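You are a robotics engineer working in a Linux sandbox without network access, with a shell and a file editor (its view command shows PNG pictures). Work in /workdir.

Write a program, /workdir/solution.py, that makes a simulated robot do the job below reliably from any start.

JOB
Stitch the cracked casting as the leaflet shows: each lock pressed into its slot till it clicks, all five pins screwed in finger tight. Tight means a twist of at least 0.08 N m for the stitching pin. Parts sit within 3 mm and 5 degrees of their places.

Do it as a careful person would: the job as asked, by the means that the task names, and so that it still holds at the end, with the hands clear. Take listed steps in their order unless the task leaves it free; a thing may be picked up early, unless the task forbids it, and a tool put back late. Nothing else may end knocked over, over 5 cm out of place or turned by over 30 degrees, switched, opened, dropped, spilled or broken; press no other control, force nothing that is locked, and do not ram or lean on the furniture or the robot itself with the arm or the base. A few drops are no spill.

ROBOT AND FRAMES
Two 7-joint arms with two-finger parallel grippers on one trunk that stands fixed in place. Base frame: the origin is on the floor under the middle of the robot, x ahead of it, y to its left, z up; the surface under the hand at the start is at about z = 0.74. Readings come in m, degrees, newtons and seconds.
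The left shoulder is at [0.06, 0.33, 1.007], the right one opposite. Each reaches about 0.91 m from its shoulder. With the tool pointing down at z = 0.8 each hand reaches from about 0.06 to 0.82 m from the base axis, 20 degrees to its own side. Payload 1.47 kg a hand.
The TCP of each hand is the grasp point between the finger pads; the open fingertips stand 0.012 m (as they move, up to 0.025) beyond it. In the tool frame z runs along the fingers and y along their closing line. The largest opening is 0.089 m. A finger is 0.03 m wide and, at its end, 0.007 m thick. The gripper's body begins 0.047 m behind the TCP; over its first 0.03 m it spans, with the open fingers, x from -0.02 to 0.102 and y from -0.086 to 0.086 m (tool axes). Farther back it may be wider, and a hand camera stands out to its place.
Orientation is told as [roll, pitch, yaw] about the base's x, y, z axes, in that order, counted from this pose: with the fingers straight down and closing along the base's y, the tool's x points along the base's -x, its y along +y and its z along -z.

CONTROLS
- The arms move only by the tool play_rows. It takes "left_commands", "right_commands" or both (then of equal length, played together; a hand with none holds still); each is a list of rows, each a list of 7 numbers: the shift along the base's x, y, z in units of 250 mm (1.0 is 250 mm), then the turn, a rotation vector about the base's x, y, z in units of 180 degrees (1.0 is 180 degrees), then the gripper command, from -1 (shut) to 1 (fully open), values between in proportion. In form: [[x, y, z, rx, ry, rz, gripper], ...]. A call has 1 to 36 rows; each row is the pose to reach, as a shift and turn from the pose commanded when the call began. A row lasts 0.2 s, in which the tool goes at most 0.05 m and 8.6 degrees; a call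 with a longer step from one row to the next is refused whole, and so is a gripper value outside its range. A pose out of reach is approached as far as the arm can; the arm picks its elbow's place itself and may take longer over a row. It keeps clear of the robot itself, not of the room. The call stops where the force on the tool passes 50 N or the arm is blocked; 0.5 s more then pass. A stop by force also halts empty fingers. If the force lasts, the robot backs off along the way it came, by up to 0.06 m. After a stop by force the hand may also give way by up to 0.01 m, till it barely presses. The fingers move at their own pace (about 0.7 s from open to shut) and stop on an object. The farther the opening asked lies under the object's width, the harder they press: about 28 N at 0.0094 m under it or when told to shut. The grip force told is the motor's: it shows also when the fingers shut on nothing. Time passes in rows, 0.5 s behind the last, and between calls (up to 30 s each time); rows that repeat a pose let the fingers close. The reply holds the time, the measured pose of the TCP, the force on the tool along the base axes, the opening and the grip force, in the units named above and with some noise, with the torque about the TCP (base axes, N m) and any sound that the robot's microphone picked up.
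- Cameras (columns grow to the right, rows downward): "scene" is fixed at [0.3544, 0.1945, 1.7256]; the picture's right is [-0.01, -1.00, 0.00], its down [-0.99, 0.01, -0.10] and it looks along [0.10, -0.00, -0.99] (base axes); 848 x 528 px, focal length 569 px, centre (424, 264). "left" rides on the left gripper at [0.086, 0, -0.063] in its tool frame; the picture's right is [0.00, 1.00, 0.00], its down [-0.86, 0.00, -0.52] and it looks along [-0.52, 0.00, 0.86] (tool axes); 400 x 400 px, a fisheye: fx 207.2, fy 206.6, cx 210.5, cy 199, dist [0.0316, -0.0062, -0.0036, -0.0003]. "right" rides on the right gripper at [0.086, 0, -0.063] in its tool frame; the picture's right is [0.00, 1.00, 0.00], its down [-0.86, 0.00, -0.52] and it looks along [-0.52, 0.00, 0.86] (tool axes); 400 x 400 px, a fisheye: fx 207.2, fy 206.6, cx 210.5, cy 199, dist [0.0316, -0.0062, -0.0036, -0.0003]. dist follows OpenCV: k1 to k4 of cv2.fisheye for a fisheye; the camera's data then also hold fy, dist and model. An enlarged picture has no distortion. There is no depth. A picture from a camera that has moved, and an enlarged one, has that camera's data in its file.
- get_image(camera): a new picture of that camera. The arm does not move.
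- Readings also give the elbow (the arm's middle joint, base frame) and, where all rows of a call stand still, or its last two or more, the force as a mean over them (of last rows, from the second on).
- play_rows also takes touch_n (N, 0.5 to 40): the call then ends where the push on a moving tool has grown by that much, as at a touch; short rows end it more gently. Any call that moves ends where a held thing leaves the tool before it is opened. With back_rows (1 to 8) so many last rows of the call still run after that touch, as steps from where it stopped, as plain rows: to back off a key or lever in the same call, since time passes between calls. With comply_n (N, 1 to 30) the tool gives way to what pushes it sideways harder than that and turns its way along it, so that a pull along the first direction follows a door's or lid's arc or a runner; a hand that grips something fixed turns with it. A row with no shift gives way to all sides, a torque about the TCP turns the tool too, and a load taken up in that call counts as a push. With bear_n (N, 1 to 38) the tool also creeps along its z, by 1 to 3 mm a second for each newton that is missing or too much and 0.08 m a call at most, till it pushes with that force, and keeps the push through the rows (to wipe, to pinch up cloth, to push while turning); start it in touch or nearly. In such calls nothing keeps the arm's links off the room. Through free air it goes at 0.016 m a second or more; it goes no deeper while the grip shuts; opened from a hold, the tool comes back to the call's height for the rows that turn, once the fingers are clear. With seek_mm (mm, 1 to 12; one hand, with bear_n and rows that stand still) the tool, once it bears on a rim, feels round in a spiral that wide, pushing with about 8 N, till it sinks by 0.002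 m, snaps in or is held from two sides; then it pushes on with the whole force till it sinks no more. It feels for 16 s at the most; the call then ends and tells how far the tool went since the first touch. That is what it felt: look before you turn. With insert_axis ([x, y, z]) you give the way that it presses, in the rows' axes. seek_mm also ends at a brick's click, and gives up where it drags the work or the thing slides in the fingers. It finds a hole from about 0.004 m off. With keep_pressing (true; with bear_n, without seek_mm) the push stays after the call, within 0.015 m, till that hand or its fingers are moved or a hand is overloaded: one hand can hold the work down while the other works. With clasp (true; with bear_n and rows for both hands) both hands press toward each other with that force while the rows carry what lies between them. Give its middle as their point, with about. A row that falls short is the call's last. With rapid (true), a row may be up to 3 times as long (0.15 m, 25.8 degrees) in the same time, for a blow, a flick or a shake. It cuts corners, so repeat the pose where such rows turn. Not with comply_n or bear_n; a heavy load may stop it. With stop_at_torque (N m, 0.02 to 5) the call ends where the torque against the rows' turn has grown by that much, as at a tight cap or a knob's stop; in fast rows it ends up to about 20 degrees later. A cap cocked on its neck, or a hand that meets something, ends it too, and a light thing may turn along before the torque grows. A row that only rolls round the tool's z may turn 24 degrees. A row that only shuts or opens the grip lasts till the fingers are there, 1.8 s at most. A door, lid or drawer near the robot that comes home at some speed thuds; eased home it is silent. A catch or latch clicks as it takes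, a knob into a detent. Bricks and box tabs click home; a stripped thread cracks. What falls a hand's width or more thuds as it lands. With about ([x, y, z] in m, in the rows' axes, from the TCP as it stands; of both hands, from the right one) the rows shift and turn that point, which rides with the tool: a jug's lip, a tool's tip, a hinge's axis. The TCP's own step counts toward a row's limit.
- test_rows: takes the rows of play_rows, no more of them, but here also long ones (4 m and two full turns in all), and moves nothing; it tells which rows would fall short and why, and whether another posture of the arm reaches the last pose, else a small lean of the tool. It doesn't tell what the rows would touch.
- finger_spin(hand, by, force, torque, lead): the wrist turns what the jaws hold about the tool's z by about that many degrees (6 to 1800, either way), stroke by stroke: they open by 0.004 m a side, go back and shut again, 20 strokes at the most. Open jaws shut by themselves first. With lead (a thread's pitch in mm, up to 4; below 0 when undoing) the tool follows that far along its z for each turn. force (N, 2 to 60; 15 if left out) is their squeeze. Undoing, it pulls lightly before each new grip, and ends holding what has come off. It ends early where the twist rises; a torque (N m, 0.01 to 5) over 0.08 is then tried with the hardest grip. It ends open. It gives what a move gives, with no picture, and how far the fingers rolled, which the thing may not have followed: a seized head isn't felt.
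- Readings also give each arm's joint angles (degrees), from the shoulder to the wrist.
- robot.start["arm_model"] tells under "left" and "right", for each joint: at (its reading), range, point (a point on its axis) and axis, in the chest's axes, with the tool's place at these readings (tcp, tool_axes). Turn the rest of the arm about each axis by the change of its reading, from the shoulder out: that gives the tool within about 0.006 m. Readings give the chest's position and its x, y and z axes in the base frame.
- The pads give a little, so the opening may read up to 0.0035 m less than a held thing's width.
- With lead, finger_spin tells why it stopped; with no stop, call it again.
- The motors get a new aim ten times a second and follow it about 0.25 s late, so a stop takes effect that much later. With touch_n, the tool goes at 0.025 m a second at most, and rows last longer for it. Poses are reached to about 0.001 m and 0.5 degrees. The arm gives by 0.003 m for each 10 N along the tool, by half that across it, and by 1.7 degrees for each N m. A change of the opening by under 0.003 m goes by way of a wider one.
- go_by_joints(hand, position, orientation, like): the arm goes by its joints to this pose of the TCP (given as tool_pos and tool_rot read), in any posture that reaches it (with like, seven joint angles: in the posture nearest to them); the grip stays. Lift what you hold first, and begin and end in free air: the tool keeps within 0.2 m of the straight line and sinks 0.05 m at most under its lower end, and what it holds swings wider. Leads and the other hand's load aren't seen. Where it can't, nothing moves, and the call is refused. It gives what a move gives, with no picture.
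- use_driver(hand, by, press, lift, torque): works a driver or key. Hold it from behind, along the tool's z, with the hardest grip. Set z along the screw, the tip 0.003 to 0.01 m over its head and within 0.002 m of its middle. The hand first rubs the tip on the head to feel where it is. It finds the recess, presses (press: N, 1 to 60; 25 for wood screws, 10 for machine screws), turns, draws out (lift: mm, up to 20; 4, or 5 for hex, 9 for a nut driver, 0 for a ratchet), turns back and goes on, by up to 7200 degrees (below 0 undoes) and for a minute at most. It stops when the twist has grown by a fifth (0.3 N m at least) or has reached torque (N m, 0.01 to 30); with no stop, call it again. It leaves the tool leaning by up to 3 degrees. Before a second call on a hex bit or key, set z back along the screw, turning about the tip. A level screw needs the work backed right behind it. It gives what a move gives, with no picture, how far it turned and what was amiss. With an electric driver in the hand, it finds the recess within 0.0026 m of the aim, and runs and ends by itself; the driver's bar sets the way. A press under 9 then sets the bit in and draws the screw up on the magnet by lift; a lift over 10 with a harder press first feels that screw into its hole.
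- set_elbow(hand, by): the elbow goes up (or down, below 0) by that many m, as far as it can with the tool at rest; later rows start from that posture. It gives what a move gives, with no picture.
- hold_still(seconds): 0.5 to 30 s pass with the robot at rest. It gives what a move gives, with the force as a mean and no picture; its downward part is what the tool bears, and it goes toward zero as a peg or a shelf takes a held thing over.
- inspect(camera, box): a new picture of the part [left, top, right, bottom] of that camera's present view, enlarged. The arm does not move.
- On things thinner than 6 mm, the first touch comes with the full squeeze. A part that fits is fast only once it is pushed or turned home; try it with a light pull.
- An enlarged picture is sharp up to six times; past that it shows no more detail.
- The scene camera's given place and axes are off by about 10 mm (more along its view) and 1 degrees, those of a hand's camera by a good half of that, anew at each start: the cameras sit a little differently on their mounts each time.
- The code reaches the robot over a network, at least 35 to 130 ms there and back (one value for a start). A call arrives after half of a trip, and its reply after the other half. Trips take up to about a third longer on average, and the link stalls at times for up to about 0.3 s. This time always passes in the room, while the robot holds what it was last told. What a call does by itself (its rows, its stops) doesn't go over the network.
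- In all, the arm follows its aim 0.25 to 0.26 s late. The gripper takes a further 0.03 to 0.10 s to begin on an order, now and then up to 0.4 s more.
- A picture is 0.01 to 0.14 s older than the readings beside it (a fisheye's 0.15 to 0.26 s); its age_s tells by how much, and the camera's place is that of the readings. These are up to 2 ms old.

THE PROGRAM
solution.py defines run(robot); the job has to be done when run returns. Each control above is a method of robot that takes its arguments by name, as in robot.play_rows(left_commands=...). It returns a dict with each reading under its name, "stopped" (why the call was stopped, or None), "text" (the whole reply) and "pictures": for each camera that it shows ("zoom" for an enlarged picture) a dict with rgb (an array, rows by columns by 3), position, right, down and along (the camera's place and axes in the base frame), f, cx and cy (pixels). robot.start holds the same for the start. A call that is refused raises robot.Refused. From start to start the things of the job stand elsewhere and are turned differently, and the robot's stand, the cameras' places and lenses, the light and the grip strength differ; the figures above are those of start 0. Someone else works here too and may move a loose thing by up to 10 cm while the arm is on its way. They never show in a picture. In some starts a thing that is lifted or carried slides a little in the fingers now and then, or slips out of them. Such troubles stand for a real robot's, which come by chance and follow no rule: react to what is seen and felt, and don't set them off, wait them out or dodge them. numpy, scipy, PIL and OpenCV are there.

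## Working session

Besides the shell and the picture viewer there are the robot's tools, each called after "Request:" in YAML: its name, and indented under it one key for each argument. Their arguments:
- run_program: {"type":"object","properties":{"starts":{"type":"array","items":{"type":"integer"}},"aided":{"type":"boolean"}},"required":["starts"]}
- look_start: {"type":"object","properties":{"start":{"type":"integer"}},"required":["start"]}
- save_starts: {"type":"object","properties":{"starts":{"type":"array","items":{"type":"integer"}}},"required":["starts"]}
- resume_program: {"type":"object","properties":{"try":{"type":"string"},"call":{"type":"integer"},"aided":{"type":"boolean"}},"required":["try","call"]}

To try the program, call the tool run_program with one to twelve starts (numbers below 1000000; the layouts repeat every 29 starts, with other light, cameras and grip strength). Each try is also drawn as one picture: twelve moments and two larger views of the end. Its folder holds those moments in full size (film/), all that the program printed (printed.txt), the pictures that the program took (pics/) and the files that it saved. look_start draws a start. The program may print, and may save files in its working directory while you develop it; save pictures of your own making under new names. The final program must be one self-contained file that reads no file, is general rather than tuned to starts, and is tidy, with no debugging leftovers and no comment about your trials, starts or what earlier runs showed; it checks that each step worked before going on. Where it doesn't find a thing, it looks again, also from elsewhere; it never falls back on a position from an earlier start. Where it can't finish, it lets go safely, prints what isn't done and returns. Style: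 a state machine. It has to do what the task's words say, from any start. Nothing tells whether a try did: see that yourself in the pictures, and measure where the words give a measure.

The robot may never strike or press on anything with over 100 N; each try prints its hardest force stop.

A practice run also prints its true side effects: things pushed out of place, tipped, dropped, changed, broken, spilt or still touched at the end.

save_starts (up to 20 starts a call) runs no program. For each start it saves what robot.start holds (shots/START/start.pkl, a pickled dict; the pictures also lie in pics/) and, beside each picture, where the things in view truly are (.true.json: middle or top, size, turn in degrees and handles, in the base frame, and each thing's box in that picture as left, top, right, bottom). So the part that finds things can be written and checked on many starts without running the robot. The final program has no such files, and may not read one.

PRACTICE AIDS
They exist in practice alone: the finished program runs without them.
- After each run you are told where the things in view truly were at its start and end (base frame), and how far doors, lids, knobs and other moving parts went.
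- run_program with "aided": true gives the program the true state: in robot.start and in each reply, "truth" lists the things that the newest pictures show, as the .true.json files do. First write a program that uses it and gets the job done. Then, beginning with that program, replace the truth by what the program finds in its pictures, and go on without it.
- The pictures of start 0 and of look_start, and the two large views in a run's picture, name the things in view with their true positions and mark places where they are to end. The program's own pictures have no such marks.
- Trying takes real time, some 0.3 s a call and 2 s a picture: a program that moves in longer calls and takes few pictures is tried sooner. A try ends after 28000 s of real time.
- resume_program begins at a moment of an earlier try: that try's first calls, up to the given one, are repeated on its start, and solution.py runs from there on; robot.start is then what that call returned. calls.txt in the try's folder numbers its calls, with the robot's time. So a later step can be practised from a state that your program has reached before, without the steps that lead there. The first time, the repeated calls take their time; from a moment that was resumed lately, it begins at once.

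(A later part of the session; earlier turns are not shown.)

```bash
cd /workdir; wc -l src/*; cat src/i_job.py
```

```text
   46 src/a_head.py
  235 src/b_geom.py
  236 src/c_view.py
  128 src/d_casting.py
  143 src/e_parts.py
  180 src/f_bench.py
  156 src/g_hand.py
  247 src/h_plan.py
  501 src/i_job.py
 1872 total


# ---------------------------------------------------------------------------- the job

class State(Enum):
    MAKE_ROOM = auto()
    FIND_CASTING = auto()
    CALIBRATE = auto()
    SEARCH = auto()
    CHOOSE = auto()
    EXAMINE = auto()
    PICK = auto()
    CARRY = auto()
    ALIGN = auto()
    INSERT = auto()
    SET_DOWN = auto()
    PRESS = auto()
    REGRIP = auto()
    SCREW = auto()
    VERIFY = auto()
    RECOVER = auto()
    LEAVE = auto()
    END = auto()


class Job:
    """The state machine. Each state is the method of its name, which returns the next state."""

    def __init__(self, robot):
        self.hands = [Hand(robot, "left"), Hand(robot, "right")]
        self.hand = self.lead = self.hands[0]  # the one at work, and the one nearer to the casting
        self.bench = Bench()
        self.grip = self.place = self.seat = None  # the part in work, where it goes, and the seat in work
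        self.holding = False
        self.lost_at = None  # where a part was last known to be before it went astray
        self.failed, self.tries, self.confirmed = [], Counter(), set()

    def run(self):
        state = State.MAKE_ROOM
        while state is not State.END:
            try:
                state = getattr(self, state.name.lower())()
            except (Trouble, ArithmeticError, ValueError, cv2.error) as trouble:
                print(f"{state.name}: {trouble}")
                self.tries["troubles"] += 1
                if state is State.LEAVE:
                    state = State.END
                else:
                    state = State.RECOVER if self.tries["troubles"] < TROUBLES_MAX else State.LEAVE
        left = [seat.name for seat in SEATS if seat not in self.bench.done]
        print("Not done: " + ", ".join(left) if left else "All six locks are pressed in and all five pins are tight.")

    # Moves that several states make

    def count(self, what):
        self.tries[what] += 1
        return self.tries[what]

    def check_hold(self):
        if self.holding and self.hand.opening < 0.55 * min(self.grip.width, HEAD_FLATS):
            self.holding, self.lost_at = False, self.hand.tool[:3, 3]
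            raise Trouble(f"the {self.grip.part.shape.name} has slipped out")

    def travel(self, goal, opening=None, then=()):
        """Go to a pose through free air; unless given, the fingers stay as they are."""
        hand = self.hand
        load = apply(self.grip.held, self.grip.part.shape.skin) if self.holding else None
        width = round(hand.opening if opening is None else opening, 3)
        route = plan_route(hand, goal, width, self.bench.obstacles(), load, then)
        hand.asked = hand.asked if opening is None else opening
        stopped = hand.follow(route)
        self.check_hold()
        if distance(hand.tool, goal) > 0.015 or np.linalg.norm(turn_between(hand.tool, goal)) > 6:
            raise Trouble(f"the {hand.side} hand did not arrive ({stopped})")

    def withdraw(self, height):
        self.hand.move(self.hand.within_reach(lifted(self.hand.tool, height), 0.002), 0.02)
        self.check_hold()

    def let_go(self):
        if self.hand.asked < self.hand.opening - 0.002:
            self.hand.grip(min(self.hand.opening + 0.01, OPENING_MAX))
        self.holding = False

    def close_on(self, tool, width, name):
        """Come down on a pose with open fingers, and shut them on something of this width."""
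        hand = self.hand
        above = lifted(tool, max((hand.tool - tool)[2, 3] - 0.004, 0.0))
        stopped = hand.follow(sweep(hand.tool, above, step=0.005) + sweep(above, tool, step=0.005), touch_n=6)
        if stopped and distance(hand.tool, tool) > 0.0025:
            raise Trouble(f"the fingers met something on their way to the {name}")
        if not stopped:
            hand.settle(tool, np.zeros(3), 0.0009)
        hand.grip(0.0)
        if not width - 0.004 < hand.opening < width + 0.0035:
            raise Trouble(f"the fingers shut to {1000 * hand.opening:.0f} mm, not on the {name}")

    def park(self):
        self.travel(pose([0.33, 0.5 * self.hand.sign, 1.05], tool_axes(-90 * self.hand.sign)))

    def take_hand(self, hand):
        if hand is not self.hand:
            self.park()
            self.hand = hand

    def overview(self, spot, side, height=0.25):
        """A wide view from over a spot, with the camera on the gripper's left (1) or right (-1)."""
        hand = self.hand
        tool = hand.within_reach(pose([spot[0], spot[1] - 0.075 * side, TABLE + height], tool_axes(-90 * side, 10)))
        for _ in range(10):
            if gripper_gap(tool, OPENING_MAX, self.bench.obstacles()) < 0.02:
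                tool = hand.pulled(tool, 0.02)
        self.travel(tool, OPENING_MAX)
        hand.steady()
        return hand.look()

    def open_seats(self):
        """The empty seats of the leaflet's present step."""
        shape = next(seat.shape for seat in SEATS if seat not in self.bench.done)
        return [seat for seat in SEATS if seat.shape is shape and seat not in self.bench.filled]

    def plan_fetch(self, hand, part, bound=math.inf):
        spots = free_spots(self.bench, self.lead, part)
        return plan_grip(self.bench, hand, part, self.open_seats(), spots, self.failed, bound)

    # Finding things

    def make_room(self):
        self.hand = self.hands[1]
        self.park()
        self.hand = self.lead
        return State.FIND_CASTING

    def find_casting(self):
        bench, top = self.bench, TABLE + CASTING_HEIGHT
        for x, y in ((0.55, 0.22), (0.55, 0.0), (0.55, 0.45), (0.42, 0.15)):
            view = self.overview((x, y * self.hand.sign), self.hand.sign)
            score, casting = match_casting(view, np.array([*view.camera[:2, 3], top]), 0.3, range(0, 360, 6), 0.003)
            if score > 0.45:
                near = self.overview((min(casting[0, 3], 0.62), casting[1, 3] + 0.05 * self.hand.sign), self.hand.sign)
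                score, casting = match_casting(near, casting[:3, 3], 0.04, heading(casting[:3, 0]) + np.arange(-5, 6), 0.002)
                if score > 0.5:
                    bench.casting = casting
                    self.lead = min(self.hands, key=lambda hand: np.linalg.norm(casting[:3, 3] - hand.shoulder))
                    if not self.hand.lens.calibrated:
                        balance_colours(self.hand.lens, [view, near], [casting, casting])
                    bench.map_out(view)
                    bench.map_out(near)
                    return State.CALIBRATE
        self.take_hand(self.hands[self.hand is self.hands[0]])
        raise Trouble("the casting is not to be seen")

    def calibrate(self):
        """Fit the camera's mount to close views of the casting from several sides."""
        hand, bench, views = self.hand, self.bench, []
        extra = 17 * (self.count(("calibrate", hand.side)) - 1)
        for yaw, pitch, along in ((-90, 0, 0.05), (180, 0, 0.06), (180, -15, 0), (180, 20, 0), (180, 0, -0.06), (90, 0, -0.05)):
            target = bench.casting[:3, 3] + [0, along * hand.sign, 0]
            axes = tool_axes(hand.sign * (yaw + extra), pitch)
            tool = hand.within_reach(pose(target - 0.1 * axes[:, 2], axes))
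            if gripper_gap(tool, 0.06, bench.obstacles()) > 0.015 and abs(hand.roll_at(tool)) < 150:
                self.travel(tool, 0.06)
                hand.steady()
                views.append(hand.look(target, 0.08))
        known = not hand.lens.calibrated and any(other.lens.calibrated for other in self.hands)
        casting = calibrate(hand.lens, views, bench.casting, 0.0003 if known else 0.012, bench.filled)
        if casting is None:
            raise Trouble(f"the {hand.side} camera's views of the casting do not agree")
        bench.casting = bench.casting if known else casting
        return State.CHOOSE if self.tries["search"] else State.SEARCH

    def fit_for_work(self, hand):
        return hand.lens.calibrated or self.tries["calibrate", hand.side] < 4

    def stations(self):
        """Where to look from, in turn: hand, spot, the camera's side, height, and whether to be thorough."""
        centre, lead, sign = self.bench.casting[:2, 3], self.lead, self.lead.sign
        other = self.hands[lead is self.hands[0]]
        if self.lost_at is not None:
            for side in (self.hand.sign, -self.hand.sign):
                yield self.hand, self.lost_at[:2], side, 0.19, True
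        for x, y in ((-0.02, -0.22), (-0.02, 0.02), (-0.02, 0.27)):
            yield lead, centre + [x, y * sign], sign * (1 if y > -0.1 else -1), 0.25, False
        for x, y in ((0.1, 0.3), (-0.14, 0.28), (-0.14, 0.0), (0.06, 0.03), (-0.14, -0.24)):
            yield lead, centre + [x, y * sign], sign * (1 if y > 0.01 else -1), 0.2, True
        for x, y in ((0.1, -0.28), (-0.1, -0.25), (0.0, -0.05)):
            yield other, centre + [x, y * sign], -sign, 0.2, True

    def scan(self, view, thorough):
        """Look closely at whatever in a wide view may be a part that is missing."""
        bench = self.bench
        bench.forget_vanished(view)
        for colour, size in (("gold", 0.06), ("steel", 0.035)):
            seen = []
            while any(shape.colour == colour for shape in bench.missing()) and len(seen) < 16:
                spots = [spot for spot in bench.spots(view, colour, thorough)
                         if all(np.linalg.norm(spot - other) > 0.006 for other in seen)]
                if not spots:
                    break
                seen.append(spots[0])
                bench.note(colour, self.hand.look(spots[0], size), spots[0], thorough)

    def search(self):
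        """Look from one station after another till every part is known. At first, three are needed for the map."""
        bench, first = self.bench, self.count("search") == 1
        for index, (hand, spot, side, height, thorough) in enumerate(self.stations()):
            if not bench.missing() and not (first and index < 3):
                break
            if self.fit_for_work(hand):
                self.take_hand(hand)
                if not hand.lens.calibrated:
                    return State.CALIBRATE
                try:
                    view = self.overview(spot, side, height)
                except Trouble as trouble:
                    print(f"SEARCH: {trouble}")
                    continue
                if first:
                    bench.map_out(view)
                self.scan(view, thorough)
        self.lost_at = None
        return State.CHOOSE

    def choose(self):
        """Take the leaflet's next step with the hand and the part that make it easiest."""
        bench = self.bench
        if len(bench.done) == len(SEATS):
            return State.LEAVE
        shape = next(seat.shape for seat in SEATS if seat not in bench.done)
        hands = sorted(self.hands, key=lambda hand: hand is not self.hand)
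        unfinished = [(hand, seat) for hand in hands for seat in SEATS if seat in bench.filled - bench.done
                      and reach_cost(hand, pose(seat.frame(bench.casting, -0.02)[:3, 3], tool_axes(180))) < 2]
        best = None
        for hand in hands:
            change = 0 if hand is self.hand else 4 if hand.lens.calibrated else 7
            if best is None and any(other is hand for other, _ in unfinished):
                self.seat = next(seat for other, seat in unfinished if other is hand)
                self.take_hand(hand)
                return State.CALIBRATE if not hand.lens.calibrated else State.REGRIP if shape is PIN else State.PRESS
            for part in bench.loose if self.open_seats() else ():
                if part.shape is shape:
                    grip = self.plan_fetch(hand, part, (math.inf if best is None else best.cost) - change)
                    best = best if grip is None else grip._replace(cost=grip.cost + change)
        if best is None:
            if self.count(("choose", len(bench.done))) > 2:
                return State.LEAVE
            bench.loose = [part for part in bench.loose if part.shape is not shape]
            return State.SEARCH
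        self.grip = best
        self.take_hand(best.hand)
        return State.EXAMINE if best.hand.lens.calibrated else State.CALIBRATE

    def examine(self):
        """Look at the chosen part from over its grip; from a second place too unless it plainly stands there."""
        hand, bench, part = self.hand, self.bench, self.grip.part
        self.failed.append(self.grip.tool)
        self.travel(lifted(self.grip.tool, HOVER), self.grip.opening, [self.grip.tool])
        self.failed.pop()
        hand.steady()
        views = [hand.look(part.middle, part.shape.radius + 0.022)]
        found = bench.sight(part.shape.colour, views, part.middle, 0.016, [part])
        if found is None or not found.stands_on_mat or found.support < 0.62:
            across = hand.tool[:3, 1] * np.sign(hand.tool[:3, 1] @ (hand.shoulder - hand.tool[:3, 3]))
            self.travel(hand.within_reach(shifted(hand.tool, 0.05 * across + 0.02 * UP), 0.008))
            hand.steady()
            views.append(hand.look(part.middle, part.shape.radius + 0.03))
            found = bench.sight(part.shape.colour, views, part.middle, 0.026, [part])
        bench.forget(part)
        if found is None:
            self.lost_at = part.middle
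            raise Trouble(f"the {part.shape.name} is not where it was")
        bench.loose.append(found)
        self.grip = self.plan_fetch(hand, found) if found.shape is part.shape else None
        if self.grip is None:
            raise Trouble(f"the {found.shape.name} here is not to be taken now")
        return State.PICK

    # Bringing a part to its seat

    def pick(self):
        hand, grip, hover = self.hand, self.grip, lifted(self.grip.tool, HOVER)
        self.failed.append(grip.tool)
        if (distance(hand.tool, hover) > 0.012 or np.linalg.norm(turn_between(hand.tool, hover)) > 7
                or abs(hand.opening - grip.opening) > 0.01):
            self.travel(hover, grip.opening, [grip.tool])
        self.bench.forget(grip.part)
        self.lost_at, hand.asked = grip.part.middle, grip.opening
        self.close_on(grip.tool, grip.width, grip.part.shape.name)
        held = pose(apply(inverse(hand.tool) @ grip.tool, grip.held[:3, 3]) * [1, 0, 1], grip.held[:3, :3])
        self.grip, self.holding, self.lost_at = grip._replace(held=held), True, None
        self.failed.pop()
        self.tries["carry"] = self.tries["insert"] = 0
        self.withdraw(HOVER)
        return State.CARRY

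    def plan_onward(self):
        self.grip = self.grip._replace(tool=self.hand.tool)
        seats = self.open_seats() if self.tries["insert"] < 4 and self.tries["carry"] < 5 else []
        spots = free_spots(self.bench, self.lead, self.grip.part)
        self.place = plan_place(self.bench, self.grip, seats, spots, self.failed)
        if self.place is None:
            raise Trouble(f"there is nowhere to put the {self.grip.part.shape.name}")

    def carry(self):
        self.count("carry")
        self.plan_onward()
        place = self.place
        self.failed.append(place.tool)
        self.travel(shifted(place.tool, UP * (0.018 + (place.seat.depth if place.seat else 0))), then=[place.tool])
        self.failed.pop()
        return State.ALIGN

    def align(self):
        """See how the part lies in the fingers, and where the seat is, in one picture."""
        hand, bench, shape, before = self.hand, self.bench, self.grip.part.shape, self.place
        hand.steady()
        self.check_hold()
        expected = hand.tool @ self.grip.held
        view = hand.look(apply(expected, shape.middle) - 0.01 * UP, shape.radius + 0.02)
        seen = locate_held(shape, expected, view)
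        if seen.sure:
            self.grip = self.grip._replace(held=straightened(shape, inverse(view.tool) @ seen.frame))
        self.plan_onward()
        if self.place.seat is not before.seat or np.linalg.norm(turn_between(hand.tool, self.place.tool)) > 25 or (
                math.hypot(*(self.place.tool - hand.tool)[:2, 3]) > 0.025):
            return State.CARRY if self.tries["carry"] < 7 else State.SET_DOWN
        if self.place.seat is None:
            return State.SET_DOWN
        hidden = view.cover(shape.pieces, seen.frame)
        for other, frame in bench.parts():
            hidden |= view.cover(other.pieces, frame)
        rims = [seat.rim for seat in SEATS if seat not in bench.filled]
        casting = refit_casting(view, bench.casting, rims, cv2.dilate(hidden, np.ones((9, 9), np.uint8)))
        self.aim = bench.casting if casting is None else casting
        return State.INSERT

    def depth_of_held(self):
        """How far the held part reaches under the casting's top."""
        lowest = apply(self.hand.tool @ self.grip.held, self.grip.part.shape.skin)[:, 2].min()
        return self.bench.casting[2, 3] - lowest

    def insert(self):
        """Lower the part into its seat by feel."""
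        hand, bench, shape, seat = self.hand, self.bench, self.grip.part.shape, self.place.seat
        attempt = self.count("insert")
        goal = self.aim @ inverse(bench.casting) @ self.place.tool
        foot = apply(self.grip.held, shape.middle) + shape.half[2] * (-UP @ goal[:3, :3])
        entry = bench.casting[2, 3] - apply(goal, foot)[2]
        above = shifted(goal, UP * (entry + 0.003))
        if not hand.move(above, 0.005, touch_n=5):
            hand.settle(above, foot, 0.0005)
            self.check_hold()
            hand.shift(-UP * ((hand.tool - goal)[2, 3] + 0.002 * (shape is PIN)), 0.0009, touch_n=4 if shape is PIN else 6)
        self.check_hold()
        if self.depth_of_held() < 0.003:
            hand.follow([hand.tool] * 3, bear_n=8, seek_mm=4, insert_axis=[0.0, 0.0, -1.0])
            self.check_hold()
        depth = self.depth_of_held()
        if depth < 0.003:
            print(f"INSERT: the {shape.name} stopped {1000 * depth:.1f} mm deep")
            frame = shifted(hand.tool @ self.grip.held, UP * (depth - np.clip(depth, 0, 0.0005)))
            self.grip = self.grip._replace(held=inverse(hand.tool) @ frame)
            hand.shift(UP * 0.01, 0.005)
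            return State.ALIGN
        self.seat, self.holding = seat, False
        bench.filled.add(seat)
        hand.clicks = 0
        if shape is PIN and ready_to_screw(self.grip.held):
            return State.SCREW
        self.let_go()
        self.withdraw(0.04 if shape is PIN else 0.02)
        return State.CHOOSE if shape is PIN else State.PRESS

    def set_down(self):
        """Put the held part on the mat, to take it up again in a better grip."""
        hand, part, place = self.hand, self.grip.part, self.place
        if place is not None and place.seat is None and distance(hand.tool, place.tool) < 0.05:
            hand.move(shifted(place.tool, 0.006 * UP), 0.005, touch_n=4) or hand.move(
                shifted(place.tool, -0.0015 * UP), 0.001, touch_n=3)
        else:
            hand.shift(UP * (TABLE - hand.tool[2, 3]), 0.004, touch_n=4)
        self.check_hold()
        self.lost_at = apply(hand.tool @ self.grip.held, part.shape.middle)
        self.let_go()
        self.withdraw(HOVER)
        return State.SEARCH if self.count("set down") < 20 else State.LEAVE

    # Making a part fast

    def press(self):
        """Press the lock home with the shut fingertips."""
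        hand, bench, seat = self.hand, self.bench, self.seat
        attempt, top = self.count(("press", seat)), bench.casting[2, 3] + LOCK_HEIGHT - SLOT_DEPTH
        yaws = heading(bench.casting[:3, 0]) + np.arange(0, 360, 90 if attempt > 2 else 180)
        above = plan_upright(bench, hand, seat, yaws, top + 0.013, 0.0)
        if above is None:
            raise Trouble(f"{seat.name} cannot be reached")
        if distance(hand.tool, above) < 0.015 and np.linalg.norm(turn_between(hand.tool, above)) < 5:
            hand.asked = 0.0
            hand.follow([above] * 3)
        else:
            self.travel(above, 0.0)
        stopped = hand.shift(-UP * 0.027, 0.0015, touch_n=min(14 + 6 * attempt, 34))
        height = hand.tool[2, 3] - fingertip(0.0) - top
        if stopped and abs(height) < 0.0015 and (hand.clicks or attempt > 1):
            self.confirmed.add(seat)
        self.withdraw(HOVER)
        return State.VERIFY

    def see_seat(self):
        """The part in the seat in work as the camera shows it now; where there is none, the seat is empty."""
        seat, casting = self.seat, self.bench.casting
        self.hand.steady()
        middle = apply(casting, [seat.x, seat.y, 0.012 if seat.shape is PIN else 0.004])
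        part = locate_seated(seat, casting, self.hand.look(middle, seat.shape.radius + 0.015))
        if part.sure:
            return part
        if self.count(("unseen", seat)) % 2 == 0:
            self.bench.filled.discard(seat)
            self.confirmed.discard(seat)
            self.lost_at = middle
        raise Trouble(f"{seat.name} does not show in its seat")

    def regrip(self):
        """Take a pin that stands in its hole by two flats, with the tool on its axis."""
        hand, bench, seat = self.hand, self.bench, self.seat
        top = seat.frame(bench.casting, seat.depth)[2, 3] + HEAD_HALF
        start = 130 - 60 * (self.tries["unseen", seat] % 3)
        tool = plan_upright(bench, hand, seat, range(0, 360, 15), top - 0.011, 0.03, start)
        if tool is None:
            raise Trouble(f"{seat.name} cannot be reached")
        self.travel(lifted(tool, 0.055), 0.03, [tool])
        pin = self.see_seat()
        top = min(pin.frame[2, 3] + HEAD_HALF, top)
        tool = plan_upright(bench, hand, seat, heading(pin.frame[:3, 0]) + np.arange(0, 360, 60), top - 0.011, 0.03)
        if tool is None:
            raise Trouble(f"{seat.name} cannot be reached")
        self.travel(lifted(tool, 0.025))
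        self.close_on(tool, HEAD_FLATS, seat.name)
        return State.SCREW

    def screw(self):
        """Run the pin down in long strokes of the wrist, then tighten it."""
        hand, seat = self.hand, self.seat
        lowest = seat.frame(self.bench.casting, seat.home_depth)[2, 3] + HEAD_HALF - 0.0125 + fingertip(HEAD_FLATS)
        if self.count(("screw", seat)) > 5:
            return State.LEAVE
        for _ in range(11):
            angle = min(hand.roll + ROLL_LIMIT, 300.0)
            sink = np.clip(hand.tool[2, 3] - lowest, 0, THREAD_PITCH * angle / 360)
            if hand.twist(-angle, sink, stop_at_torque=0.06):
                break
            hand.grip(0.024)
            hand.twist(60 * min((ROLL_LIMIT - hand.roll) // 60, 5))
            hand.grip(0.0)
            if hand.opening < 0.6 * HEAD_FLATS:
                break
        hand.grip(0.024)
        reply = hand.call("finger_spin", hand=hand.side, by=360, lead=1000 * THREAD_PITCH, torque=TIGHT_TORQUE)
        if "rose to the torque" in reply["text"]:
            self.confirmed.add(seat)
        hand.grip(0.026)
        self.withdraw(0.055)
        return State.VERIFY

    def verify(self):
        """A part is done when it felt fast and is seen at its depth."""
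        seat = self.seat
        rise = self.see_seat().frame[2, 3] - seat.frame(self.bench.casting, seat.home_depth)[2, 3]
        if seat not in self.confirmed or abs(rise) > 0.002:
            raise Trouble(f"{seat.name} is not fast yet, {1000 * rise:.1f} mm over its place")
        self.bench.done.add(seat)
        return State.CHOOSE

    # When something has gone wrong, and at the end

    def get_clear(self):
        """Let go of what is not carried, and rise from the work."""
        if not self.holding:
            self.let_go()
        if self.hand.tool[2, 3] < TABLE + 0.11:
            self.withdraw(TABLE + 0.12 - self.hand.tool[2, 3])

    def recover(self):
        self.get_clear()
        if self.holding:
            return State.CARRY if self.count("carry") < 7 else State.SET_DOWN
        if not self.hand.lens.calibrated:
            return State.CALIBRATE if any(hand.lens.calibrated for hand in self.hands) else State.FIND_CASTING
        return State.SEARCH if self.bench.missing() else State.CHOOSE

    def leave(self):
        if self.holding:
            self.set_down()
        self.get_clear()
        self.park()
        return State.END


def run(robot):
    Job(robot).run()
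```

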